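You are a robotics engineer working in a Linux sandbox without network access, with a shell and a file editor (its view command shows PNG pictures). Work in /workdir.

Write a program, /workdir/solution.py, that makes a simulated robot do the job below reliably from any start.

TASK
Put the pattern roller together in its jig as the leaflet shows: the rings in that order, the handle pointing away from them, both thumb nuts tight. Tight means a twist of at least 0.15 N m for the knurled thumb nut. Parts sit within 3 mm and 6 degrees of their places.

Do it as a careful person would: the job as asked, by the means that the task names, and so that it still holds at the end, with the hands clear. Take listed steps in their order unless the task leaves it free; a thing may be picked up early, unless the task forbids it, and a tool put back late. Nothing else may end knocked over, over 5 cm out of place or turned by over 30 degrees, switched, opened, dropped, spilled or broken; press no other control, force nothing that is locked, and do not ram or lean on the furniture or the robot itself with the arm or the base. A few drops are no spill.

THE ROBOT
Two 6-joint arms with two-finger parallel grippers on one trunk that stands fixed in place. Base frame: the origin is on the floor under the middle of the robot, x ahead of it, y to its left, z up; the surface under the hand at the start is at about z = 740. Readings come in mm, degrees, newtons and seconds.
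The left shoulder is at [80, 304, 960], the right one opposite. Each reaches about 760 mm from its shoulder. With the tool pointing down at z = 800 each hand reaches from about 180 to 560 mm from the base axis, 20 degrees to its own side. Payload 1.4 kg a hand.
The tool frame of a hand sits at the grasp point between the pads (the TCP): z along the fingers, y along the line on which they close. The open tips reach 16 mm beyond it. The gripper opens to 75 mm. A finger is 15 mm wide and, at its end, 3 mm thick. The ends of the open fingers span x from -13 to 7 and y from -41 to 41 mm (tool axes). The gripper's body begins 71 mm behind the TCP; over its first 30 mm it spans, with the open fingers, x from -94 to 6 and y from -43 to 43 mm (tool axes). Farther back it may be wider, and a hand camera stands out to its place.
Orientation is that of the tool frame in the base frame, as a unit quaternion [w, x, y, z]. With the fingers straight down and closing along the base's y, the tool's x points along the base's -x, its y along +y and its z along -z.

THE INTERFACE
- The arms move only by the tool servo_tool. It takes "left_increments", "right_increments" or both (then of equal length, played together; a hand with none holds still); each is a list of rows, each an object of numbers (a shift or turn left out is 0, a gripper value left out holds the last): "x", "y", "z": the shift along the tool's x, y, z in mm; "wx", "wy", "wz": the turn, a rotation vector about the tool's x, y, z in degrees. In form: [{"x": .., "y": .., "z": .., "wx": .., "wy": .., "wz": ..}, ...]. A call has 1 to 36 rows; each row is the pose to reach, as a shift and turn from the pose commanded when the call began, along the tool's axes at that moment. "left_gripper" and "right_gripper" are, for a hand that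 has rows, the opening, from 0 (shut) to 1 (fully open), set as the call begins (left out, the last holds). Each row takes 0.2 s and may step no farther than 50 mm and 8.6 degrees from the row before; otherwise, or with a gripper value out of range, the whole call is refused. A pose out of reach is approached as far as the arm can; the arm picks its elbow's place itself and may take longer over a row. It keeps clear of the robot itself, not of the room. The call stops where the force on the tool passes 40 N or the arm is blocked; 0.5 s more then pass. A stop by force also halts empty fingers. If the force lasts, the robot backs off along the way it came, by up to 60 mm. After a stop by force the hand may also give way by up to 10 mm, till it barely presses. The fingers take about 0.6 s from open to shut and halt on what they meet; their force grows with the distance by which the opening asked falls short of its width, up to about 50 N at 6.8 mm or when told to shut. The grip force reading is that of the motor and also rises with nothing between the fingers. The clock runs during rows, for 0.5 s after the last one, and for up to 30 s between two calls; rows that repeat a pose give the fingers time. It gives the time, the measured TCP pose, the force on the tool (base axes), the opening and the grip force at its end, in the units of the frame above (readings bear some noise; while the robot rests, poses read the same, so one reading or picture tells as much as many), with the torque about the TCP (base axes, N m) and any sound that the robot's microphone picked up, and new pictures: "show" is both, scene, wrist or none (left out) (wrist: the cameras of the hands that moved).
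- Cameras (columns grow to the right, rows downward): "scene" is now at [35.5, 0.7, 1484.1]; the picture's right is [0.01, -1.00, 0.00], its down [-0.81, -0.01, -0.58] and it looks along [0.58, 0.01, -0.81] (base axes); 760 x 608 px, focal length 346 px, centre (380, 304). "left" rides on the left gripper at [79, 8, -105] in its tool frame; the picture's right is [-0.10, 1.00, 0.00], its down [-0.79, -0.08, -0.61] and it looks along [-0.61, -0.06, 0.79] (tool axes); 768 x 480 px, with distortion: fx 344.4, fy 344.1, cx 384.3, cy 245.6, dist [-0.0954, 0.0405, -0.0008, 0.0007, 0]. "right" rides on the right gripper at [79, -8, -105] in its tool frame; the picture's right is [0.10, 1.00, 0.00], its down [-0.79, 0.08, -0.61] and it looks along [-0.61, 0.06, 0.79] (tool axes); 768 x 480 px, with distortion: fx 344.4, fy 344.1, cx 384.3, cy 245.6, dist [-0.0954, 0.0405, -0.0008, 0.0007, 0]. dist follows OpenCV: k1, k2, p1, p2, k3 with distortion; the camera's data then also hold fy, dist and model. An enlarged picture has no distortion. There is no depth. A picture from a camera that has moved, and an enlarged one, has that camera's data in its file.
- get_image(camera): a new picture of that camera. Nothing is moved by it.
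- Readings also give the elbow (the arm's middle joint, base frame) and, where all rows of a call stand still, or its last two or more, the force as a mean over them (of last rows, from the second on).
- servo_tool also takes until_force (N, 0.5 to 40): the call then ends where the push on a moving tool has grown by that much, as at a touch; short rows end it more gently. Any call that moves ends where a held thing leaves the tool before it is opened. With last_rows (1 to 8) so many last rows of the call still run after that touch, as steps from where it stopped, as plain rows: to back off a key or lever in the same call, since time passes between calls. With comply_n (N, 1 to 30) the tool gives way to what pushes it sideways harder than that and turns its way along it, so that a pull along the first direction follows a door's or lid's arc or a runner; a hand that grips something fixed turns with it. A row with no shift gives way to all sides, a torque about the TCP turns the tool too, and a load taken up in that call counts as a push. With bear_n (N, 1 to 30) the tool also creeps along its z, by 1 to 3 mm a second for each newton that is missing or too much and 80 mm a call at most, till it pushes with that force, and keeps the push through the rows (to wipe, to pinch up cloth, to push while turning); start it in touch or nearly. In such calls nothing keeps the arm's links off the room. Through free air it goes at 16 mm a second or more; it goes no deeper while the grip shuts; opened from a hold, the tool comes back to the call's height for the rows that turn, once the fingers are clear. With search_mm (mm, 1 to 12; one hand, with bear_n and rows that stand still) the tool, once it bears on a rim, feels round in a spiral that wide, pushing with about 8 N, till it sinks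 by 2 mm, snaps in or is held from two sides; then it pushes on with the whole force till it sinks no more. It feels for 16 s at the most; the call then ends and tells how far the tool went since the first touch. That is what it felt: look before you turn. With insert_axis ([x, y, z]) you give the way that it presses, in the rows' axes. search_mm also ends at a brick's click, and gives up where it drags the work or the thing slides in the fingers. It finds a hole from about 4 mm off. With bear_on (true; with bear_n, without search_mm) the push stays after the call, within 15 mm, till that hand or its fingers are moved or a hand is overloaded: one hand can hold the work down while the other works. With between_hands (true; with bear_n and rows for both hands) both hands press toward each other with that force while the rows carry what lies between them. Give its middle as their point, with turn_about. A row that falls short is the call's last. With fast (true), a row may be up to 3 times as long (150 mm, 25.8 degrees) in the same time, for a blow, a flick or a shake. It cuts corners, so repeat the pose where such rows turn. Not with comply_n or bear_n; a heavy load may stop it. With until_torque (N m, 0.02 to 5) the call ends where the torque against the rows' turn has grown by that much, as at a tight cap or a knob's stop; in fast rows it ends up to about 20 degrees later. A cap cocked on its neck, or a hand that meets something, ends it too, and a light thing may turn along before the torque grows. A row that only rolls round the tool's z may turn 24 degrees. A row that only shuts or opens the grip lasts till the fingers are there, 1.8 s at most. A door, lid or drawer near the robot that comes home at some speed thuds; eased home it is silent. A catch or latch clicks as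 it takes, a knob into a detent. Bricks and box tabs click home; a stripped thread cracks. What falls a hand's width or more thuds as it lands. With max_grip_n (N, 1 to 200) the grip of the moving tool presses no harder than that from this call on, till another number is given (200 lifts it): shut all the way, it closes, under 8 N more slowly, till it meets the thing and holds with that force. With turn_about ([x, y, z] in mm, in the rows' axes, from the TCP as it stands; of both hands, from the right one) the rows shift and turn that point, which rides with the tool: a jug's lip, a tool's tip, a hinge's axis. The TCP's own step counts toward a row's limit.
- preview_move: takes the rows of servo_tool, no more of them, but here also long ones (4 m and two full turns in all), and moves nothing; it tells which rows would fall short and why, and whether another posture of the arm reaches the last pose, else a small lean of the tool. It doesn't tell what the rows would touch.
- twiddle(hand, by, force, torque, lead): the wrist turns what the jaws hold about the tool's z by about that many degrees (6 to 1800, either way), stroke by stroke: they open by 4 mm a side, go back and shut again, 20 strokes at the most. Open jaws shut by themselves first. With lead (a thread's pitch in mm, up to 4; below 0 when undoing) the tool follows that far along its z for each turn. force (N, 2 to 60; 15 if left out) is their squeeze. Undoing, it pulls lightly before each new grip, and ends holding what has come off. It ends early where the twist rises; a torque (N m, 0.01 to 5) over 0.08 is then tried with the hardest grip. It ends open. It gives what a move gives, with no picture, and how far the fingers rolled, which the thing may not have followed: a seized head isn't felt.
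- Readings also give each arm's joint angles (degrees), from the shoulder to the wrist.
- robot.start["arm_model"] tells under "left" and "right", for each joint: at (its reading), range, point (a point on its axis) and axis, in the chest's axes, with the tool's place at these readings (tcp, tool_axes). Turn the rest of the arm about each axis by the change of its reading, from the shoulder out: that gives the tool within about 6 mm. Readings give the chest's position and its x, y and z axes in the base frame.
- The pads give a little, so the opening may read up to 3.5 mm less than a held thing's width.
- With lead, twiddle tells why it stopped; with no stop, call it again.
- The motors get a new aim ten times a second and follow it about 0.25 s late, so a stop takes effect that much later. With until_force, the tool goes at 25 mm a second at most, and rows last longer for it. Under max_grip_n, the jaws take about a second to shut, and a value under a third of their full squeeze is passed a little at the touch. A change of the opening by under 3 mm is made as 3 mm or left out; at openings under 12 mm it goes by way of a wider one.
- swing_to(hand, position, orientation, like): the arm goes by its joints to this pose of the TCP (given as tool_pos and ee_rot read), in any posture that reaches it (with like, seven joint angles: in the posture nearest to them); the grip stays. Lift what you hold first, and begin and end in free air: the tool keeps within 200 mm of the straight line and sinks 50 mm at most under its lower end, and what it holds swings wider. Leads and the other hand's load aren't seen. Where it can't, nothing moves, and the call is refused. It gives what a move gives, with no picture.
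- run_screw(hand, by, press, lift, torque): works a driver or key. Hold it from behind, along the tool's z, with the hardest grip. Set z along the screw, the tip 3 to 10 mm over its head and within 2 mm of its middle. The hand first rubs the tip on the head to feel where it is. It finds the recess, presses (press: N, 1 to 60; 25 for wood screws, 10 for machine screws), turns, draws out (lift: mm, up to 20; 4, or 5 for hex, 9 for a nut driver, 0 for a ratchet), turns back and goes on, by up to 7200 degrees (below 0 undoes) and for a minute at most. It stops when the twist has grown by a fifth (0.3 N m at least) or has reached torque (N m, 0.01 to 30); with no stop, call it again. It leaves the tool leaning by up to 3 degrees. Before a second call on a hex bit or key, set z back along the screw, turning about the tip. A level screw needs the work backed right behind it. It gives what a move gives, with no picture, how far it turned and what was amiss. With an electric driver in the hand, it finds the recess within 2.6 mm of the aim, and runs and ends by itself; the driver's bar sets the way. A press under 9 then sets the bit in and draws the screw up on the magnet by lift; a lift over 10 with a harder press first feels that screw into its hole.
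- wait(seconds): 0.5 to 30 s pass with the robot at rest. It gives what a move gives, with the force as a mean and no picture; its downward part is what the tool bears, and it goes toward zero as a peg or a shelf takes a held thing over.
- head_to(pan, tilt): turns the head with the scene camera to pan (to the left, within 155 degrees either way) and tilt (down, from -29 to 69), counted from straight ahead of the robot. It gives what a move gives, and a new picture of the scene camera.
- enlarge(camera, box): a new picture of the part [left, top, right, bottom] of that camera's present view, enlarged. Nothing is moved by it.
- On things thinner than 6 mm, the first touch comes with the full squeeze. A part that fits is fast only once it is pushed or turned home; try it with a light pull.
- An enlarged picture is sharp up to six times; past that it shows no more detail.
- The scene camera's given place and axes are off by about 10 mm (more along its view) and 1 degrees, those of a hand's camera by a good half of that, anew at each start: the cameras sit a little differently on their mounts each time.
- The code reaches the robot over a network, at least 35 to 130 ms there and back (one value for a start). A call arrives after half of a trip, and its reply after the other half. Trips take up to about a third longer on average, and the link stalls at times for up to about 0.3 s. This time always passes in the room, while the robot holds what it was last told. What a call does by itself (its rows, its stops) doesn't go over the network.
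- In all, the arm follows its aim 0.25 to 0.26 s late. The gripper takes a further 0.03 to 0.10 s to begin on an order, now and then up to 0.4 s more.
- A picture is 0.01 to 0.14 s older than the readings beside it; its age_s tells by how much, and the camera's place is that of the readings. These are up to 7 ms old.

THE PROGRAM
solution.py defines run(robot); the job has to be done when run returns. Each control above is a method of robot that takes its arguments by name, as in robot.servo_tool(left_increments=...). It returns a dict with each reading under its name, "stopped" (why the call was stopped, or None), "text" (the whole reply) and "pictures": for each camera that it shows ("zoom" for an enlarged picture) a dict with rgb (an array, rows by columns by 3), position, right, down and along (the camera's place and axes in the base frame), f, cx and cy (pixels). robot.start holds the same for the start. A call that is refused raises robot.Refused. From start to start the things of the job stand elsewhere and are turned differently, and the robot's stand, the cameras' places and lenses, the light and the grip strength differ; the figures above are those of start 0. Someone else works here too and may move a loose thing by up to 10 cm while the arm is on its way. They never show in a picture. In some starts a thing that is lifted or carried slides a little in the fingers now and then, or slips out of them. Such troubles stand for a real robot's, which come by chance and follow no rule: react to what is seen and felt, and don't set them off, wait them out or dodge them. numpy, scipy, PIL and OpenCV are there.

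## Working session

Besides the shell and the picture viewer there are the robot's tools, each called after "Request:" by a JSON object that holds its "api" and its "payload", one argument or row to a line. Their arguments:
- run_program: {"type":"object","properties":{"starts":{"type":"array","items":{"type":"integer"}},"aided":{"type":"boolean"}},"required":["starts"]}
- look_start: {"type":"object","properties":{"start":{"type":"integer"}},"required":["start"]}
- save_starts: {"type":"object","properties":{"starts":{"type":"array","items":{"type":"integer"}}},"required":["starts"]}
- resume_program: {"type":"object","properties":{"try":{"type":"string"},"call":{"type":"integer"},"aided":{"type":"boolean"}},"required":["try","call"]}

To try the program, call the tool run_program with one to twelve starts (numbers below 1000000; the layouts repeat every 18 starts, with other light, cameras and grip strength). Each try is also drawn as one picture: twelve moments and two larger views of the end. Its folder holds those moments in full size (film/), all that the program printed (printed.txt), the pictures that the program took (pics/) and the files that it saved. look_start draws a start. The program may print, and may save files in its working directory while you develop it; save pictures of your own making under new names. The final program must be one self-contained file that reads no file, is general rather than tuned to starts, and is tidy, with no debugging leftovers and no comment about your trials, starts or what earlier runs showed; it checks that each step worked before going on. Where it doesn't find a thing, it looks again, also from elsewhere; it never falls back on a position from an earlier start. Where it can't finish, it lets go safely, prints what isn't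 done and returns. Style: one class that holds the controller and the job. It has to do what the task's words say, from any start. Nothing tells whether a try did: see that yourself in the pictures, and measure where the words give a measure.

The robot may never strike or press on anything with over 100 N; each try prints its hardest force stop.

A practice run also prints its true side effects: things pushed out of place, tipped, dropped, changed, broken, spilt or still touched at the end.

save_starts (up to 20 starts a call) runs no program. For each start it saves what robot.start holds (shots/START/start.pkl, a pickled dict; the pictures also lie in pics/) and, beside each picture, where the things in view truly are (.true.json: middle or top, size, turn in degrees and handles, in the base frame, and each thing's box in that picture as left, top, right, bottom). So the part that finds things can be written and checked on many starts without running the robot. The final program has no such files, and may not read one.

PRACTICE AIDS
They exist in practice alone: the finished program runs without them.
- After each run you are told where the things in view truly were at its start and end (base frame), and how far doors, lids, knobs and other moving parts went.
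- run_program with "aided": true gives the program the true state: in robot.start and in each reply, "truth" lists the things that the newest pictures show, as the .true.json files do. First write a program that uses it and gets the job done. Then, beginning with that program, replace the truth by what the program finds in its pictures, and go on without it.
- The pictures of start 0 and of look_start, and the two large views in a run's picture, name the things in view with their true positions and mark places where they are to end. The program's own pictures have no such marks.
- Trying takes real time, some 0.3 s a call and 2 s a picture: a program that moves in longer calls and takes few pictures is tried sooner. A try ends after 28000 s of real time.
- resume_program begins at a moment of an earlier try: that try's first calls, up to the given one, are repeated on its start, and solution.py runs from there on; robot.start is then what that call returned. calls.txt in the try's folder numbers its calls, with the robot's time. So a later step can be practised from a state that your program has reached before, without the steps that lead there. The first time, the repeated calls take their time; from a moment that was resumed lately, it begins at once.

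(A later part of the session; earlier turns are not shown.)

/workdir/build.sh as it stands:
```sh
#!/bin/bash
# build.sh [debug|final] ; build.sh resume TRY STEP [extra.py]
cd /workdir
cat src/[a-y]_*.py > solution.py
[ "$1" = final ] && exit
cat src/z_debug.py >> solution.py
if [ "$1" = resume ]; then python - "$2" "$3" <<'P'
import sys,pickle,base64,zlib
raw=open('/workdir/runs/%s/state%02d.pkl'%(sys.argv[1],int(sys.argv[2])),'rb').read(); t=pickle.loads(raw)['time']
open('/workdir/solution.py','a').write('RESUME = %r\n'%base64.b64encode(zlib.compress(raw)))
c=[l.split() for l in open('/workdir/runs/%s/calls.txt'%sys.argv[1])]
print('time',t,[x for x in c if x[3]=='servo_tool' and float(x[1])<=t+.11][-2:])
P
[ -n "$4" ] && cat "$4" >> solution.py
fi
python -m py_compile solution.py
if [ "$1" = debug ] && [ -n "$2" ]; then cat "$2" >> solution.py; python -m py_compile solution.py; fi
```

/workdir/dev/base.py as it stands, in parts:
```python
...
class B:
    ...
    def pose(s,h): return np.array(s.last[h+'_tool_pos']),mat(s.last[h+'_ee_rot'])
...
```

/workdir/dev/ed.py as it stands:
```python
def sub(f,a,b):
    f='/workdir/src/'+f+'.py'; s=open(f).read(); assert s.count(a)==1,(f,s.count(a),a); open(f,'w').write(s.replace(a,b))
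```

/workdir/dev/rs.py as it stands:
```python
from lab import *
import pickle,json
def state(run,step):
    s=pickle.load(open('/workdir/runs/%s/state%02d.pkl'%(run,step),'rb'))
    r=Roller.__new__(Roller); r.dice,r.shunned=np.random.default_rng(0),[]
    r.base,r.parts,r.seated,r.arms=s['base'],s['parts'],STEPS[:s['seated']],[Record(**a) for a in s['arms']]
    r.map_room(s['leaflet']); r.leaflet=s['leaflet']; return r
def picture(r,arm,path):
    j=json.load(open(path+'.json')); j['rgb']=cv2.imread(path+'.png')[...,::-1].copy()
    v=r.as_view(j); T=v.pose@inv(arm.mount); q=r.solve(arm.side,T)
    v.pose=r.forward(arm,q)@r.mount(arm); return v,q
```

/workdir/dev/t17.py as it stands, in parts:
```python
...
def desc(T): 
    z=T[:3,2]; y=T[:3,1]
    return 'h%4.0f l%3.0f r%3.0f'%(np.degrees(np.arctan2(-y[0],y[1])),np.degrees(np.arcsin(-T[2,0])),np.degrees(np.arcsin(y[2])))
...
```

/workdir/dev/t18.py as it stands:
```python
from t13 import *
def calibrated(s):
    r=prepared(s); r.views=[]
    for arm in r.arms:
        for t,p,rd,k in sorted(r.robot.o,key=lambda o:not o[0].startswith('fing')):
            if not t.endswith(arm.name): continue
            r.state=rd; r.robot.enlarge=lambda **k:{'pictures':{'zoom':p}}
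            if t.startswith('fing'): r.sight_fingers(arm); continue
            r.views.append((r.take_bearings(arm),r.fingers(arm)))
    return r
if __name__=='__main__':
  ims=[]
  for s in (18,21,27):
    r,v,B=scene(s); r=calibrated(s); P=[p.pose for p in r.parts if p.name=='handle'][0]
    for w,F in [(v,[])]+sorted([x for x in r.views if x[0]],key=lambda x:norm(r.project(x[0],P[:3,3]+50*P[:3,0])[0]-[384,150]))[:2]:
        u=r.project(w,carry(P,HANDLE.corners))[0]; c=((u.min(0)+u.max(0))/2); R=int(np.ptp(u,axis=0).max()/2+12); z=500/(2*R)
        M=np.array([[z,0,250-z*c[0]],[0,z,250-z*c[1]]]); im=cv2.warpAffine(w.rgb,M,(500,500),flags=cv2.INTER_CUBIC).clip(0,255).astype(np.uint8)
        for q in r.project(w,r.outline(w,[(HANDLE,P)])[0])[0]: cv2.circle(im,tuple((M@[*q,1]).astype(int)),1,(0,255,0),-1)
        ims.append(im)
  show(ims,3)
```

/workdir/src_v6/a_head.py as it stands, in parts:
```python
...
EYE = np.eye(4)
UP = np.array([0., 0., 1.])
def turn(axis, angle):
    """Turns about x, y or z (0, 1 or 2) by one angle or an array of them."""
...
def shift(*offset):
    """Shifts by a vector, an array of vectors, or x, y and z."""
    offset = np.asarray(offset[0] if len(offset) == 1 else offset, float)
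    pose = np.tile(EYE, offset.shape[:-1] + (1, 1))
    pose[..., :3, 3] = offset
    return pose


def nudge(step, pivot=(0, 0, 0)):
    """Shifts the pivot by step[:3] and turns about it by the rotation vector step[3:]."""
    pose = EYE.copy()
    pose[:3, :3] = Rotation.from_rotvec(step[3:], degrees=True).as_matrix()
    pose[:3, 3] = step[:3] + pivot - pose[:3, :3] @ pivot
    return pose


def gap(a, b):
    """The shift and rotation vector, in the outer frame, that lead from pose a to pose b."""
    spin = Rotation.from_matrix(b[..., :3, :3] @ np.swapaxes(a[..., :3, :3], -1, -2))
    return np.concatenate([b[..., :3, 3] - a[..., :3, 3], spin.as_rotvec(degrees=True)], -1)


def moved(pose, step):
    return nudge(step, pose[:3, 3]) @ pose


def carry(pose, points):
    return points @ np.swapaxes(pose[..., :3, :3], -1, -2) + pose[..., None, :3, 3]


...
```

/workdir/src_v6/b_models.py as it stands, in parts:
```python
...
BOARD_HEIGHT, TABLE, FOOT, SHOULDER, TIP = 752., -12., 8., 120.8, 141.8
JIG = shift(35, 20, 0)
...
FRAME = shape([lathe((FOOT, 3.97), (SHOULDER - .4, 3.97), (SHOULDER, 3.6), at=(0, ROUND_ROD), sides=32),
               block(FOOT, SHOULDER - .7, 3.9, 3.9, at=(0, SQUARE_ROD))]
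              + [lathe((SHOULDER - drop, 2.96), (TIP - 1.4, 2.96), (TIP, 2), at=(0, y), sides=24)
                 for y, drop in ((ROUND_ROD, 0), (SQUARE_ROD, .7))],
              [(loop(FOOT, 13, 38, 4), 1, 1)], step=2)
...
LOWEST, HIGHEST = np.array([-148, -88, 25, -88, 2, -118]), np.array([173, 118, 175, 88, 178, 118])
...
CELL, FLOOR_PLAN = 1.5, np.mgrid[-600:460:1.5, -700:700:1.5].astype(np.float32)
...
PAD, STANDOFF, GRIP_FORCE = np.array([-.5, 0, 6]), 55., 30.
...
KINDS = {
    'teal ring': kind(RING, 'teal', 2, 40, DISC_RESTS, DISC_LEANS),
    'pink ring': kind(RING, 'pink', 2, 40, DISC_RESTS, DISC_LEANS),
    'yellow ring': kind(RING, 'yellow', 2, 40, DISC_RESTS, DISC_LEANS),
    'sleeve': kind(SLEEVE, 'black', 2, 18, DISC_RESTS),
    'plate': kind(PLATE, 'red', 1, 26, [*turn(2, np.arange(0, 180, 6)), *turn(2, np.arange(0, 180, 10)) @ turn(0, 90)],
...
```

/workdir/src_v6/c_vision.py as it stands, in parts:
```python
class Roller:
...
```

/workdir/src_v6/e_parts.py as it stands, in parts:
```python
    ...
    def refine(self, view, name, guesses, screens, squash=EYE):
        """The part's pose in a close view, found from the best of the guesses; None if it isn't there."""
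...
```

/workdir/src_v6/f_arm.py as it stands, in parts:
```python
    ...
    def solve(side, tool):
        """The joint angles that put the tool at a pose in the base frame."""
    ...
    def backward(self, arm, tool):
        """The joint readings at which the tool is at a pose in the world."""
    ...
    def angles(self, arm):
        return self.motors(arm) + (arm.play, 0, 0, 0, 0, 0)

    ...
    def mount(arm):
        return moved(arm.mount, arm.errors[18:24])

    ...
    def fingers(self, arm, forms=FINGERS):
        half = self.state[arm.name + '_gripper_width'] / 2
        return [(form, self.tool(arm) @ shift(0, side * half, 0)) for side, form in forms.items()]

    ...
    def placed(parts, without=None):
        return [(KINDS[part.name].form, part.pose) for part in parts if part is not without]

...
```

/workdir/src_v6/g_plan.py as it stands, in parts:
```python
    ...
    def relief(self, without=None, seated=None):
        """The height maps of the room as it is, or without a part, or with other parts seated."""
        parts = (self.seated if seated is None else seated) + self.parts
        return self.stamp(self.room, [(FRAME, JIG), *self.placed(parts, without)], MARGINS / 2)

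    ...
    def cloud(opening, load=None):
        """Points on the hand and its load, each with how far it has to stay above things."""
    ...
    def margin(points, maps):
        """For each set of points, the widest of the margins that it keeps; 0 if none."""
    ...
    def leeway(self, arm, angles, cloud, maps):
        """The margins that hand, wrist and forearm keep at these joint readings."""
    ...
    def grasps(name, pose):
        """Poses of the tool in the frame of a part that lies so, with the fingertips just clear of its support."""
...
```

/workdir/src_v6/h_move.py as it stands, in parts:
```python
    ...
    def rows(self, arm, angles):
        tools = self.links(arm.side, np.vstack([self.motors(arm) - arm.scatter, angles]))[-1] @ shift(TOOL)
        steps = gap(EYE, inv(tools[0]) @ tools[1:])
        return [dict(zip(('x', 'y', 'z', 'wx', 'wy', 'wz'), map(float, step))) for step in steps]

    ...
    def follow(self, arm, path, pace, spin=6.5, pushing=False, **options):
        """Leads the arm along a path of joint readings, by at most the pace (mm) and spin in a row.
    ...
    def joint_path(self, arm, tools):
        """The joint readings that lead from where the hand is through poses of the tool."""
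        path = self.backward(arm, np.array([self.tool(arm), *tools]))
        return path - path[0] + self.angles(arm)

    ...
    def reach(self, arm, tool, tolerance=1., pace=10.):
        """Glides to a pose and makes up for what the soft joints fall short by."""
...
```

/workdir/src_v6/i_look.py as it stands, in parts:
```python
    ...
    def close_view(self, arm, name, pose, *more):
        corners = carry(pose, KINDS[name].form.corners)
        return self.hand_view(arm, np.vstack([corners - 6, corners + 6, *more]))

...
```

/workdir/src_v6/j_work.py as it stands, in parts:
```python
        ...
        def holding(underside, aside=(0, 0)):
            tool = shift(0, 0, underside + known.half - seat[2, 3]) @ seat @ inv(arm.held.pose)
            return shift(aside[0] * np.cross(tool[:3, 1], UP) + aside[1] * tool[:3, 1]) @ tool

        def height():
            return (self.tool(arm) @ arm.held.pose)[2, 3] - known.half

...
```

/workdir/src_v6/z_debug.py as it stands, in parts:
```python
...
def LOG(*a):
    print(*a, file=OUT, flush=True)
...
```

```bash
cd /workdir/dev && cat > t30.py <<'E'
from rs import *
from t17 import desc
def diag(r,part,seated=None,top=8):
    maps=r.relief(part,seated); G=r.grasps(part.name,part.pose); T=part.pose@G
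    print(part.name,part.pose[:3,3],part.pose[:3,2],len(G))
    for arm in r.arms:
        arm.bias=EYE
        st=[T@shift(0,0,-b) for b in (0,14,30,STANDOFF)]+[shift(0,0,25)@T]
        Q=np.array([r.backward(arm,t) for t in st]); sp=np.minimum(Q-LOWEST,HIGHEST-Q)
        cl=r.cloud(KINDS[part.name].width+8)
        K=np.array([r.leeway(arm,q,cl,maps) for q in Q])
        ok=K.min(0)>0; s=sp.min((0,2))
        print(arm.name,'clear',ok.sum(),'reach',(s>2).sum(),'both',(ok&(s>2)).sum())
        for k in np.argsort(-np.where(ok,s,-999))[:top]:
            if ok[k]: print('   ',desc(T[k]),Q[0,k].round(),'spare',sp[:,k].min(1).round(),K[:,k])
if __name__=='__main__':
    r=state('026_start9',0); p=[p for p in r.parts if p.name=='bush'][0]; diag(r,p)
    r=state('026_start14',8); p=[p for p in r.parts if 'yellow' in p.name][0]; diag(r,p)
E
python t30.py
```

```text
bush [86.94  6.64  4.05] [-0.  0.  1.] 828
left clear 15 reach 57 both 0
    h -60 l-30 r  0 [ 29.  89.  14. 107. 107. -26.] spare [-19. -21. -22. -23. -21.] [ 2. 12. 22. 22. 12.]
    h -70 l-35 r  0 [ 31.  90.  14. 109. 113. -32.] spare [-21. -22. -23. -25. -23.] [ 4.  7. 22. 22. 22.]
    h -80 l-40 r  0 [ 33.  91.  14. 109. 120. -38.] spare [-21. -22. -23. -25. -23.] [ 4.  7. 22. 22. 22.]
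    h -30 l-30 r  0 [ 24.  89.  13. 111.  95.  -3.] spare [-23. -24. -25. -27. -25.] [ 2. 12. 12. 22. 12.]
    h -20 l-30 r -0 [ 22.  89.  13. 111.  91.   4.] spare [-23. -24. -25. -27. -25.] [ 2.  7. 12. 12.  7.]
    h -60 l-35 r  0 [ 29.  90.  13. 111. 109. -24.] spare [-23. -24. -25. -27. -25.] [ 2.  7. 22. 22. 22.]
    h -70 l-40 r  0 [ 31.  91.  13. 112. 116. -30.] spare [-24. -25. -26. -28. -26.] [ 4.  7. 22. 22. 12.]
    h -80 l-45 r  0 [ 33.  92.  13. 112. 123. -35.] spare [-24. -25. -26. -28. -26.] [ 7. 12. 12. 22. 12.]
right clear 9 reach 17 both 0
    h 140 l-35 r -0 [ 45.  90.  14.  71. 124. -88.] spare [-11. -11. -11. -11. -11.] [ 7. 12. 22. 22. 12.]
    h 140 l-40 r -0 [ 46.  91.  14.  70. 129. -87.] spare [-11. -11. -11. -11. -11.] [ 4. 12. 22. 22. 12.]
    h 130 l-35 r -0 [ 45.  90.  14.  78. 124. -76.] spare [-11. -11. -11. -11. -11.] [12. 22. 22. 22. 22.]
    h 130 l-40 r -0 [ 46.  91.  14.  79. 129. -75.] spare [-11. -11. -11. -11. -11.] [12. 12. 22. 22. 22.]
    h 120 l-35 r -0 [ 45.  90.  14.  85. 123. -65.] spare [-11. -11. -11. -11. -11.] [12. 22. 22. 22. 22.]
    h 120 l-40 r -0 [ 46.  91.  14.  86. 127. -63.] spare [-11. -11. -11. -11. -11.] [12. 22. 22. 22. 22.]
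    h 110 l-35 r -0 [ 44.  90.  14.  90. 120. -54.] spare [-11. -11. -11. -11. -11.] [12. 22. 22. 22. 22.]
    h 110 l-40 r -0 [ 45.  91.  14.  93. 125. -51.] spare [-11. -11. -11. -11. -11.] [12. 12. 12. 12. 12.]
yellow ring [-155.13  220.21    5.6 ] [-0.6  -0.02  0.8 ] 828
left clear 0 reach 265 both 0
right clear 0 reach 101 both 0
```

```bash
cd /workdir/dev && cat > t31.py <<'E'
from rs import *
from t17 import desc
r=state('026_start9',0); part=[p for p in r.parts if p.name=='bush'][0]
maps=r.relief(part); known=KINDS['bush']
for roll in (0,-5,5,-10,10,-15,15,-20,20,-30,30,-40,40):
    G=(turn(2,np.arange(0,360,5))[:,None]@turn(0,roll)@turn(1,np.arange(110,250,2.5))@shift(-PAD)).reshape(-1,4,4)
    T=shift(part.pose[:3,3])@G
    tips=np.array([(x,s*(11+4+3),16) for x in (-7,6.5) for s in (1,-1)])
    T=shift(np.maximum(1.4-carry(T,tips)[...,2].min(1),0)[:,None]*UP)@T
    for arm in r.arms:
        arm.bias=EYE
        st=[T@shift(0,0,-b) for b in (0,14,30,STANDOFF)]+[shift(0,0,25)@T]
        Q=np.array([r.backward(arm,t) for t in st]); sp=np.minimum(Q-LOWEST,HIGHEST-Q); s=sp.min((0,2))
        L=np.flatnonzero(s>-8)
        cl=r.cloud(30)
        K=np.array([r.leeway(arm,q[L],cl,maps) for q in Q]) if len(L) else np.zeros((5,0))
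        ok=K.min(0)>0
        print(roll,arm.name,len(L),ok.sum(),(ok&(s[L]>2)).sum())
        for k in np.argsort(-np.where(ok,s[L],-999))[:3]:
            if ok[k]: print('     ',desc(T[L[k]]),Q[0,L[k]].round(),'spare',sp[:,L[k]].min(1).round(),K[:,k])
E
python t31.py
```

```text
0 left 445 0 0
0 right 181 0 0
-5 left 452 0 0
-5 right 191 0 0
5 left 458 0 0
5 right 185 0 0
-10 left 483 0 0
-10 right 210 0 0
10 left 498 0 0
10 right 190 0 0
-15 left 555 0 0
-15 right 245 0 0
15 left 566 0 0
15 right 205 0 0
-20 left 710 0 0
-20 right 296 0 0
20 left 727 0 0
20 right 235 0 0
-30 left 855 0 0
-30 right 458 0 0
30 left 884 0 0
30 right 363 1 1
      h -80 l-26 r 30 [ 25.  79.  39.  23.  67. 112.] spare [6. 7. 7. 8. 6.] [ 2.  7.  7. 12.  7.]
-40 left 930 20 17
      h  25 l  6 r-40 [12. 73. 44. 33. 66. 50.] spare [19. 23. 27. 32. 19.] [2. 4. 4. 4. 2.]
      h  20 l  8 r-40 [12. 74. 43. 34. 65. 46.] spare [18. 22. 26. 31. 17.] [4. 4. 4. 4. 4.]
      h  15 l 10 r-40 [12. 75. 41. 35. 64. 42.] spare [16. 20. 24. 29. 15.] [4. 4. 4. 2. 4.]
-40 right 745 0 0
40 left 970 0 0
40 right 624 88 74
      h -55 l  2 r 40 [30. 72. 49. 16. 88. 94.] spare [24. 24. 24. 24. 24.] [4. 2. 2. 2. 4.]
      h -55 l  0 r 40 [29. 73. 48. 17. 85. 94.] spare [23. 25. 25. 25. 22.] [7. 4. 4. 7. 7.]
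      h -50 l  4 r 40 [29. 73. 48. 17. 87. 90.] spare [23. 28. 28. 28. 22.] [2. 2. 4. 2. 4.]
```

```bash
cd /workdir/dev && cat > e1.py <<'E'
from ed import sub
# hold prior
sub('e_parts','''    def refine(self, view, name, guesses, screens, squash=EYE):''','''    def refine(self, view, name, guesses, screens, slack=(4, 4, 4, 8, 8, 8), squash=EYE):''')
sub('e_parts','''pose[:3, 3], (4, 4, 4, 8, 8, 8), screens,
                                    (14, 10, 6, 4, 3, 2))''','''pose[:3, 3], slack, screens, (14, 10, 6, 4, 3, 2))''')
sub('i_look','''        """Measures how the part sits in the fingers."""
        name, tool = arm.held.name, self.tool(arm)
        view = view or self.close_view(arm, name, tool @ arm.held.pose)
        screens = [(FRAME, JIG), *self.fingers(arm), *self.placed(self.seated)]
        for twists in [0], range(-60, 61, 10):
            guesses = tool @ shift(PAD) @ turn(1, twists) @ shift(-PAD) @ arm.held.pose
            pose = self.refine(view, name, guesses, screens, arm.held.squash)
            if pose is not None:
                arm.held.pose = inv(tool) @ pose
                return
''','''        """Measures how the part sits between the pads, which let it slide and swivel but keep it square to them."""
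        held, tool = arm.held, self.tool(arm)
        view = view or self.close_view(arm, held.name, tool @ held.pose)
        view = Record(**{**vars(view), 'pose': self.mount(arm)})
        screens = [(FRAME, JIG), *self.fingers(arm), *self.placed(self.seated)]
        screens = [(form, inv(tool) @ pose) for form, pose in screens]
        square = moved(held.planned, gap(held.planned, held.pose) * (1, 1, 1, 0, 1, 0))
        askew = .3 if 'ring' in held.name else 1.5
        for swivels, slack in ([0], askew), (range(-60, 61, 10), askew), ([0], 8):
            guesses = shift(PAD) @ turn(1, swivels) @ shift(-PAD) @ square
            pose = self.refine(view, held.name, guesses, screens, (4, 4, 4, slack, 8, slack), held.squash)
            if pose is not None:
                held.pose = pose
                return
''')
sub('j_work','Record(name=part.name, pose=inv(plan.grasp), squash=EYE)','Record(name=part.name, planned=inv(plan.grasp), pose=inv(plan.grasp), squash=EYE)')
sub('i_look','if share > .45:','if share > .35:')
# cant
sub('j_work','''        """Leads the held part over its rod, feeling for the hole at the stud's tip and shoulder, and lets go."""''',
'''        """Leads the held part over its rod, feeling for the hole at the stud's tip and shoulder, and lets go.

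        A ring fits closely. It is canted till its upper rim leans on the stud, which centres the lower one."""''')
sub('j_work','''        def holding(underside, aside=(0, 0)):
            tool = shift(0, 0, underside + known.half - seat[2, 3]) @ seat @ inv(arm.held.pose)
            return shift(aside[0] * np.cross(tool[:3, 1], UP) + aside[1] * tool[:3, 1]) @ tool
''','''        def holding(underside, aside=(0, 0), cant=0.):
            tool = shift(0, 0, underside + known.half - seat[2, 3]) @ seat @ inv(arm.held.pose)
            along, across = np.cross(tool[:3, 1], UP), tool[:3, 1]
            offset = (aside[0] - cant) * along + aside[1] * across
            return nudge(np.r_[offset, -CANT * cant * across], np.r_[seat[:2, 3], underside]) @ tool
''')
sub('j_work','''            levels = np.linspace(height(), max(underside, lowest), 8)
            self.follow(arm, self.joint_path(arm, [holding(level, aside) for level in levels]), pace, pushing=True)
''','''            levels = np.linspace(height(), max(underside, lowest), 12)
            cants = np.interp(levels - SHOULDER, (-9, -3.5, 2.5, 3.5), (0, 1, 1, 0)) * ('ring' in step.name)
            tools = [holding(level, aside, cant) for level, cant in zip(levels, cants)]
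            self.follow(arm, self.joint_path(arm, tools), pace, 1.5, pushing=True)
''')
sub('b_models','''# The twist that''','''# The cant at which a ring's hole touches the stud at the top and is centred on it at the bottom.
CANT = 5.3
# The twist that''')
# seat tolerance
sub('b_models','''    """A step of the leaflet: a part's seat, the rims that its underside passes, and where it is let go."""''',
'''    """A step of the leaflet: a part's seat, the rims that its underside passes, the height above the seat at
    which it is let go, and that under which it can't have got stuck on the way."""''')
sub('b_models','''    return Record(index=index, name=name, pose=JIG @ shift(0, y, z) @ turn(2, -90), rims=rims, drop=drop)''',
'''    home = {'handle': 2.5, 'plate': 2.5, 'nut': 9.5}.get(name, 4.5)
    return Record(index=index, name=name, pose=JIG @ shift(0, y, z) @ turn(2, -90), rims=rims, drop=drop, home=home)''')
sub('y_main',"offset[2] < (9.5 if step.name == 'nut' else 2.5)","offset[2] < step.home")
# lay down
sub('j_work','''        """Lays the held part on the best of the spots."""
        opening, tools = KINDS[arm.held.name].width + 10, spots @ inv(arm.held.pose)
''','''        """Lays the held part on the best of the spots, as low as the fingertips allow."""
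        opening, tools = KINDS[arm.held.name].width + 10, spots @ inv(arm.held.pose)
        cloud = self.cloud(opening)
        spare = (carry(tools, cloud[:, :3])[..., 2] - cloud[:, 3]).min(1)
        tools = shift(np.clip(.8 - spare, .5, 8)[:, None] * UP) @ tools
''')
sub('j_work','self.reach(arm, shift(0, 0, .5) @ tool, 1.5, 5.)','self.reach(arm, tool, 1.5, 5.)')
# shallow grasps
sub('g_plan','''        """Poses of the tool in the frame of a part that lies so, with the fingertips just clear of its support."""''',
'''        """Poses of the tool in the frame of a part that lies so, with the fingertips just clear of its support.

        A part that leans on an edge also gets shallower ones."""''')
sub('g_plan','''        lift = max(heights.min() + 1.4, heights.max() - 26) - (carry(grasps, tips) @ up).min(1)
        lift = np.maximum(lift, 0)
        return (shift(lift[:, None] * up) @ grasps)[upright | (lift < 7) | (name == 'plate')]''',
'''        clear = np.array([[1.4]] if abs(pose[2, :3]).max() > .99 else [[1.4], [.45 * np.ptp(heights)]])
        lift = np.maximum(heights.min() + clear, heights.max() - 26) - (carry(grasps, tips) @ up).min(1)
        lift = np.maximum(lift, 0)
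        return (shift(lift[..., None] * up) @ grasps)[upright | (lift < 7) | (name == 'plate')]''')
# slow end of travel
sub('h_move','''                self.follow(arm, path, np.interp(roomy, (4, 22), (8, 36)))''',
'''                braking = 4 + 3 * np.arange(len(roomy))[::-1]
                self.follow(arm, path, np.minimum(np.interp(roomy, (4, 22), (8, 36)), braking))''')
E
python e1.py && python t30.py | tail -20; cat t18.py t17.py | head -70
```

```text
    h -60 l-30 r  0 [ 29.  89.  14. 107. 107. -26.] spare [-19. -21. -22. -23. -21.] [ 2. 12. 22. 22. 12.]
    h -70 l-35 r  0 [ 31.  90.  14. 109. 113. -32.] spare [-21. -22. -23. -25. -23.] [ 4.  7. 22. 22. 22.]
    h -80 l-40 r  0 [ 33.  91.  14. 109. 120. -38.] spare [-21. -22. -23. -25. -23.] [ 4.  7. 22. 22. 22.]
    h -30 l-30 r  0 [ 24.  89.  13. 111.  95.  -3.] spare [-23. -24. -25. -27. -25.] [ 2. 12. 12. 22. 12.]
    h -20 l-30 r -0 [ 22.  89.  13. 111.  91.   4.] spare [-23. -24. -25. -27. -25.] [ 2.  7. 12. 12.  7.]
    h -60 l-35 r  0 [ 29.  90.  13. 111. 109. -24.] spare [-23. -24. -25. -27. -25.] [ 2.  7. 22. 22. 22.]
    h -70 l-40 r  0 [ 31.  91.  13. 112. 116. -30.] spare [-24. -25. -26. -28. -26.] [ 4.  7. 22. 22. 12.]
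    h -80 l-45 r  0 [ 33.  92.  13. 112. 123. -35.] spare [-24. -25. -26. -28. -26.] [ 7. 12. 12. 22. 12.]
right clear 9 reach 17 both 0
    h 140 l-35 r -0 [ 45.  90.  14.  71. 124. -88.] spare [-11. -11. -11. -11. -11.] [ 7. 12. 22. 22. 12.]
    h 140 l-40 r -0 [ 46.  91.  14.  70. 129. -87.] spare [-11. -11. -11. -11. -11.] [ 4. 12. 22. 22. 12.]
    h 130 l-35 r -0 [ 45.  90.  14.  78. 124. -76.] spare [-11. -11. -11. -11. -11.] [12. 22. 22. 22. 22.]
    h 130 l-40 r -0 [ 46.  91.  14.  79. 129. -75.] spare [-11. -11. -11. -11. -11.] [12. 12. 22. 22. 22.]
    h 120 l-35 r -0 [ 45.  90.  14.  85. 123. -65.] spare [-11. -11. -11. -11. -11.] [12. 22. 22. 22. 22.]
    h 120 l-40 r -0 [ 46.  91.  14.  86. 127. -63.] spare [-11. -11. -11. -11. -11.] [12. 22. 22. 22. 22.]
    h 110 l-35 r -0 [ 44.  90.  14.  90. 120. -54.] spare [-11. -11. -11. -11. -11.] [12. 22. 22. 22. 22.]
    h 110 l-40 r -0 [ 45.  91.  14.  93. 125. -51.] spare [-11. -11. -11. -11. -11.] [12. 12. 12. 12. 12.]
yellow ring [-155.13  220.21    5.6 ] [-0.6  -0.02  0.8 ] 1656
left clear 0 reach 530 both 0
right clear 0 reach 201 both 0
from t13 import *
def calibrated(s):
    r=prepared(s); r.views=[]
    for arm in r.arms:
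        for t,p,rd,k in sorted(r.robot.o,key=lambda o:not o[0].startswith('fing')):
            if not t.endswith(arm.name): continue
            r.state=rd; r.robot.enlarge=lambda **k:{'pictures':{'zoom':p}}
            if t.startswith('fing'): r.sight_fingers(arm); continue
            r.views.append((r.take_bearings(arm),r.fingers(arm)))
    return r
if __name__=='__main__':
  ims=[]
  for s in (18,21,27):
    r,v,B=scene(s); r=calibrated(s); P=[p.pose for p in r.parts if p.name=='handle'][0]
    for w,F in [(v,[])]+sorted([x for x in r.views if x[0]],key=lambda x:norm(r.project(x[0],P[:3,3]+50*P[:3,0])[0]-[384,150]))[:2]:
        u=r.project(w,carry(P,HANDLE.corners))[0]; c=((u.min(0)+u.max(0))/2); R=int(np.ptp(u,axis=0).max()/2+12); z=500/(2*R)
        M=np.array([[z,0,250-z*c[0]],[0,z,250-z*c[1]]]); im=cv2.warpAffine(w.rgb,M,(500,500),flags=cv2.INTER_CUBIC).clip(0,255).astype(np.uint8)
        for q in r.project(w,r.outline(w,[(HANDLE,P)])[0])[0]: cv2.circle(im,tuple((M@[*q,1]).astype(int)),1,(0,255,0),-1)
        ims.append(im)
  show(ims,3)
from t18 import *
def desc(T): 
    z=T[:3,2]; y=T[:3,1]
    return 'h%4.0f l%3.0f r%3.0f'%(np.degrees(np.arctan2(-y[0],y[1])),np.degrees(np.arcsin(-T[2,0])),np.degrees(np.arcsin(y[2])))
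if __name__=='__main__':
  print(len(FINGER_CRUST),len(PALM_CRUST))
  for s in map(int,sys.argv[1:]):
    r=calibrated(s); [setattr(a,"bias",EYE) for a in r.arms]; r.shunned=[]; t0=time.time(); r.map_room(r.leaflet); print('==',s,inv(r.base)[:3,3]+[35,20,0],'%.1f'%(time.time()-t0))
    for step in STEPS:
        t0=time.time()
        plans=[r.plan_direct(p,step) for p in r.parts if p.name==step.name]; part=[p for p in r.parts if p.name==step.name][int(np.argmax([p.quality for p in plans]))]
        plan=max(plans,key=lambda p:p.quality); line='%-11s %s %.2f'%(step.name,part.pose[:3,3].round(),plan.quality)
        if plan.quality:
            q=r.rate_seats(plan.arm,step,plan.grasp[None],r.relief(part))[0]
            line+=f' {plan.arm.name} {plan.opening} {desc(part.pose@plan.grasp)} -> {desc(step.pose@KINDS[step.name].twins[q.argmax()]@plan.grasp)} {q.max():.2f}'
        if plan.quality<.3:
            pl=r.plan_relay(part,step); line+=' RELAY %.2f'%pl.quality
            if pl.quality: line+=f' {pl.arm.name} {pl.spot[:3,3].round()}'
        print(line,'%.1fs'%(time.time()-t0)); r.parts=[p for p in r.parts if p is not part]; r.seated.append(step)
```

```bash
cd /workdir/dev && cat > t32.py <<'E'
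from rs import *
from t17 import desc
r=state('026_start14',8); part=[p for p in r.parts if 'yellow' in p.name][0]
maps=r.relief(part); G=r.grasps(part.name,part.pose); T=part.pose@G; arm=r.arms[0]; arm.bias=EYE
print([(p.name,p.pose[:3,3].round()) for p in r.parts], arm.errors)
st=[T@shift(0,0,-b) for b in (0,14,30,STANDOFF)]+[shift(0,0,25)@T]
Q=np.array([r.backward(arm,t) for t in st]); s=np.minimum(Q-LOWEST,HIGHEST-Q).min((0,2)); cl=r.cloud(48)
K=np.array([r.leeway(arm,q,cl,maps) for q in Q])
for k in np.argsort(-s)[:12]:
    P=carry(T[k],cl[:,:3]); P[:,2]-=cl[:,3]; bad=r.margin(P[:,None],maps)==0
    print(desc(T[k]),s[k].round(),K[:,k],bad.sum(),P[bad][:2].ravel(),cl[bad][:2,:3].ravel())
i=((np.array([-155,220])-FLOOR_PLAN[:,0,0])/CELL).astype(int)
print(maps[0][i[0]-60:i[0]+20:8,i[1]-40:i[1]+41:8].round())
E
python t32.py
```

```text
[('yellow ring', array([-155.,  220.,    6.])), ('sleeve', array([-101., -272.,   22.])), ('plate', array([ -35., -200.,    9.])), ('nut', array([-81., -19.,   7.])), ('nut', array([-95., -72.,   7.])), ('bush', array([91., 74.,  4.]))] [  0.28  -0.34  -0.21   1.57   1.22   1.95   0.     0.04   0.02   0.3    1.02   1.5  -14.7   10.19  20.38   0.89  -0.17  -1.11  -6.07  -4.19   4.35  -0.31   0.39  -0.06   0.     0.     0.  ]
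h  35 l-23 r-22 39.0 [0. 0. 0. 4. 0.] 61 [-247.05  260.91  140.92 -218.3   219.9   161.11] [ 111.54   27.   -117.84  111.54  -27.   -117.84]
h -33 l-19 r 23 39.0 [0. 0. 0. 0. 0.] 89 [-228.94  222.5   156.96 -255.86  180.81  135.68] [ 111.54   27.   -117.84  111.54  -27.   -117.84]
h -43 l-22 r 28 39.0 [0. 0. 0. 0. 0.] 142 [-227.09  173.3   119.04 -227.09  173.3   119.04] [  76.  -18. -113.   76.  -18. -113.]
h  26 l-21 r-17 39.0 [0. 0. 0. 7. 0.] 49 [-240.92  258.38  145.41 -218.24  211.89  160.92] [ 111.54   27.   -117.84  111.54  -27.   -117.84]
h  45 l-26 r-27 39.0 [0. 0. 0. 4. 0.] 168 [-253.42  262.09  136.21 -219.48  227.8   160.46] [ 111.54   27.   -117.84  111.54  -27.   -117.84]
h -24 l-17 r 18 39.0 [0. 0. 0. 0. 0.] 87 [-230.33  228.45  156.1  -250.95  181.43  139.36] [ 111.54   27.   -117.84  111.54  -27.   -117.84]
h  17 l-19 r-11 38.0 [0. 0. 0. 7. 0.] 43 [-235.22  254.56  149.54 -219.29  204.02  159.9 ] [ 111.54   27.   -117.84  111.54  -27.   -117.84]
h -53 l-25 r 32 38.0 [0. 0. 0. 0. 0.] 275 [-125.45   94.19   -3.47 -125.45   94.19   -3.47] [-95. -46. -71. -95. -46. -71.]
h -15 l-15 r 13 38.0 [0. 0. 0. 0. 0.] 84 [-232.53  234.02  154.64 -246.22  183.11  142.93] [ 111.54   27.   -117.84  111.54  -27.   -117.84]
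h -33 l-19 r 23 38.0 [0. 0. 0. 0. 0.] 105 [-224.72  176.19  128.18 -224.72  176.19  128.18] [  76.  -18. -113.   76.  -18. -113.]
h  35 l-23 r-22 38.0 [0. 0. 0. 2. 0.] 64 [-250.54  260.78  145.6  -221.79  219.76  165.79] [ 111.54   27.   -117.84  111.54  -27.   -117.84]
h   9 l-19 r -5 38.0 [0. 0. 0. 7. 0.] 48 [-230.11  249.58  153.19 -221.42  196.51  158.09] [ 111.54   27.   -117.84  111.54  -27.   -117.84]
[[304. 303. 303. 303. 303. 303. 302. 302. 302. 302. 302.]
 [176. 303. 303. 303. 303. 303. 303. 302. 302. 302. 102.]
 [104. 103. 289. 303. 303. 303. 303. 302. 102. 102. 102.]
 [-12. -12. -12. -12. -12. -12. -12. -12. -12. -12. -12.]
 [-12. -12. -12. -12. -12. -12. -12. -12. -12. -12. -12.]
 [-12. -12. -12. -12. -12. -12. -12. -12. -12. -12. -12.]
 [-12. -12. -12. -12. -12. -12. -12. -12. -12. -12. -12.]
 [-12. -12. -12. -12. -12. -12. -12. -12. -12. -12. -12.]
 [  0.   0.   0.   0.   0.   0.   0.   0.   0.   0.   0.]
 [  0.   0.   0.   0.   0.   0.   0.   0.   0.   0.   0.]]
```

```bash
cd /workdir && cat > dev/probe.py <<'E'
def run(robot):
    self = Roller(robot); arm = self.arms[0]
    cl = self.cloud(48)[:, :3]
    for y in (330, 290, 240, 150):
      for h, l in (0, -19), (0, 0), (30, -19), (-30, -19), (60, -20), (-60, -20):
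        last = None
        for x in range(300, 150, -10):
            T = shift(x, y, 762) @ turn(2, h) @ turn(1, 180 - l)
            q = self.solve(arm.side, T)
            txt = robot.preview_move(left_increments=self.rows(arm, np.linspace(self.angles(arm), q, 7)[1:]))['text']
            if 'fall short' in txt: break
        P = carry(T, cl)
        LOG(y, h, l, 'fails at', x, q.round(), 'r', norm(P[:, :2] - (60, 300), axis=1).min().round(), 'xmin', P[:, 0].min().round(), txt[:200].replace('\n', ' '))
E
./build.sh debug dev/probe.py
```

```text
(no output)
```

Request:
{"api": "run_program", "payload": {
  "starts": [14]
}}

```text
start 14: the program ran to its end; ended at 30 s after 291 calls; force stops 0; side effects: none; picture: runs/029_start14/film.png
truly, at the start (base frame, mm): white bush middle [476.0, 144.0, 756.0], turned 34.0 degrees; teal pattern ring middle [357.0, 432.0, 760.0], turned 30.0 degrees; yellow pattern ring middle [241.0, 143.0, 760.0], turned 178.0 degrees; pink pattern ring middle [468.0, 280.0, 760.0], turned 37.0 degrees; pink pattern ring middle [237.0, 49.0, 760.0], turned 174.0 degrees; teal pattern ring middle [480.0, 384.0, 760.0], turned 124.0 degrees; yellow pattern ring middle [229.0, 290.0, 758.0], turned 78.0 degrees; white bush middle [326.0, 138.0, 756.0], turned 89.0 degrees; black sleeve middle [284.0, -202.0, 774.0], turned -146.0 degrees; black sleeve middle [300.0, -81.0, 774.0], turned -142.0 degrees; wooden handle middle [410.0, -131.0, 764.0], turned -93.0 degrees; side plate middle [350.0, -130.0, 761.0], turned -87.0 degrees; knurled thumb nut middle [304.0, 51.0, 759.0], turned -117.0 degrees; knurled thumb nut middle [290.0, -2.0, 759.0], turned -111.0 degrees; roller frame middle [420.0,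 90.0, 823.0], turned -90.0 degrees; roller project board middle [385.0, 70.0, 753.0], turned -90.0 degrees
truly, at the end (base frame, mm): white bush middle [476.0, 144.0, 756.0], turned 34.0 degrees; teal pattern ring middle [357.0, 432.0, 760.0], turned 30.0 degrees; yellow pattern ring middle [241.0, 143.0, 760.0], turned 178.0 degrees; pink pattern ring middle [468.0, 280.0, 760.0], turned 37.0 degrees; pink pattern ring middle [237.0, 49.0, 760.0], turned 174.0 degrees; teal pattern ring middle [480.0, 384.0, 760.0], turned 124.0 degrees; yellow pattern ring middle [229.0, 290.0, 758.0], turned 78.0 degrees; white bush middle [326.0, 138.0, 756.0], turned 89.0 degrees; black sleeve middle [284.0, -202.0, 774.0], turned -146.0 degrees; black sleeve middle [300.0, -81.0, 774.0], turned -142.0 degrees; wooden handle middle [410.0, -131.0, 764.0], turned -93.0 degrees; side plate middle [350.0, -130.0, 761.0], turned -87.0 degrees; knurled thumb nut middle [304.0, 51.0, 759.0], turned -117.0 degrees; knurled thumb nut middle [290.0, -2.0, 759.0], turned -111.0 degrees; roller frame middle [420.0, 90.0, 823.0], turned -90.0 degrees; roller project board middle [385.0, 70.0, 753.0], turned -90.0 degrees
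```

```bash
cd /workdir && cut -c1-230 runs/029_start14/out.txt
```

```text
330 0 -19 fails at 160 [ -9.  22. 148.  29.  93.  -8.] r 33.0 xmin 93.0 every row is in reach
330 0 0 fails at 200 [ -9.   9. 155.  16.  90.  -9.] r 29.0 xmin 88.0 left hand would fall short: row 6 (row 6: the arm would meet the robot's body; short by 5.0 mm and 0.0 degrees; no clear posture reaches the last pose from here
330 30 -19 fails at 180 [-21.  24. 143.  32.  87.   9.] r 52.0 xmin 108.0 left hand would fall short: row 6 (row 6: the arm would meet the robot's body; short by 8.0 mm and 1.0 degrees; no clear posture reaches the last pose from 
330 -30 -19 fails at 180 [  5.  22. 147.  28.  98. -24.] r 63.0 xmin 108.0 left hand would fall short: row 6 (row 6: the arm would meet the robot's body; short by 8.0 mm and 1.0 degrees; no clear posture reaches the last pose from
330 60 -20 fails at 200 [-31.  25. 142.  30.  81.  27.] r 85.0 xmin 144.0 left hand would fall short: row 6 (row 6: the arm would meet the robot's body; short by 13.0 mm and 4.0 degrees; no clear posture reaches the last pose from
330 -60 -20 fails at 200 [ 16.  21. 149.  24. 104. -42.] r 102.0 xmin 144.0 left hand would fall short: row 6 (row 6: the arm would meet the robot's body; short by 15.0 mm and 4.0 degrees; no clear posture reaches the last pose fr
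290 0 -19 fails at 160 [  3.  22. 148.  29.  89.   3.] r 34.0 xmin 93.0 every row is in reach
290 0 0 fails at 200 [  3.   8. 155.  16.  90.   3.] r 31.0 xmin 88.0 left hand would fall short: row 6 (row 6: the arm would meet the robot's body; short by 5.0 mm and 0.0 degrees; no clear posture reaches the last pose from here
290 30 -19 fails at 180 [-11.  23. 146.  29.  84.  18.] r 52.0 xmin 108.0 left hand would fall short: row 6 (row 6: the arm would meet the robot's body; short by 8.0 mm and 1.0 degrees; no clear posture reaches the last pose from 
290 -30 -19 fails at 180 [ 16.  23. 145.  30.  95. -13.] r 48.0 xmin 108.0 left hand would fall short: row 6 (row 6: the arm would meet the robot's body; short by 8.0 mm and 1.0 degrees; no clear posture reaches the last pose from
290 60 -20 fails at 200 [-22.  22. 147.  26.  78.  37.] r 99.0 xmin 144.0 left hand would fall short: row 6 (row 6: the arm would meet the robot's body; short by 13.0 mm and 4.0 degrees; no clear posture reaches the last pose from
290 -60 -20 fails at 200 [ 27.  24. 145.  28. 101. -32.] r 90.0 xmin 144.0 left hand would fall short: row 6 (row 6: the arm would meet the robot's body; short by 16.0 mm and 4.0 degrees; no clear posture reaches the last pose fro
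240 0 -19 fails at 160 [ 17.  23. 146.  29.  85.  16.] r 47.0 xmin 93.0 every row is in reach
240 0 0 fails at 190 [ 19.   8. 155.  16.  90.  19.] r 38.0 xmin 78.0 left hand would fall short: row 6 (row 6: the arm would meet the robot's body; short by 9.0 mm and 0.0 degrees; no clear posture reaches the last pose from here
240 30 -19 fails at 180 [  3.  22. 147.  27.  80.  32.] r 85.0 xmin 108.0 left hand would fall short: row 6 (row 6: the arm would meet the robot's body; short by 8.0 mm and 1.0 degrees; no clear posture reaches the last pose from 
240 -30 -19 fails at 180 [ 28.  26. 140.  33.  91.  -2.] r 68.0 xmin 108.0 left hand would fall short: row 6 (row 6: the arm would meet the robot's body; short by 8.0 mm and 1.0 degrees; no clear posture reaches the last pose from
240 60 -20 fails at 200 [ -8.  20. 151.  21.  74.  51.] r 104.0 xmin 144.0 left hand would fall short: row 6 (row 6: the arm would meet the robot's body; short by 13.0 mm and 4.0 degrees; no clear posture reaches the last pose fro
240 -60 -20 fails at 200 [ 38.  27. 138.  34.  98. -21.] r 86.0 xmin 144.0 left hand would fall short: row 6 (row 6: the arm would meet the robot's body; short by 15.0 mm and 4.0 degrees; no clear posture reaches the last pose fro
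150 0 -19 fails at 160 [ 37.  27. 137.  31.  79.  36.] r 127.0 xmin 93.0 every row is in reach
150 0 0 fails at 160 [ 46.  12. 150.  18.  90.  46.] r 123.0 xmin 48.0 left hand would fall short: row 6 (row 6: the arm would meet the robot's body; short by 13.0 mm and 0.0 degrees; no clear posture reaches the last pose from he
150 30 -19 fails at 180 [ 27.  24. 143.  24.  74.  55.] r 143.0 xmin 108.0 left hand would fall short: row 6 (row 6: the arm would meet the robot's body; short by 9.0 mm and 1.0 degrees; no clear posture reaches the last pose from
150 -30 -19 fails at 180 [ 44.  33. 126.  40.  85.  14.] r 120.0 xmin 108.0 left hand would fall short: row 6 (row 6: the arm would meet the robot's body; short by 9.0 mm and 1.0 degrees; no clear posture reaches the last pose fro
150 60 -20 fails at 200 [ 19.  19. 152.  13.  70.  78.] r 144.0 xmin 144.0 left hand would fall short: row 6 (row 6: the arm would meet the robot's body; short by 13.0 mm and 3.0 degrees; no clear posture reaches the last pose fro
150 -60 -20 fails at 300 [ 39.  46. 100.  53.  97. -20.] r 213.0 xmin 244.0 left hand would fall short: row 6 (row 6: the arm would meet the other arm; short by 40.0 mm and 8.0 degrees; no clear posture reaches the last pose from 
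```

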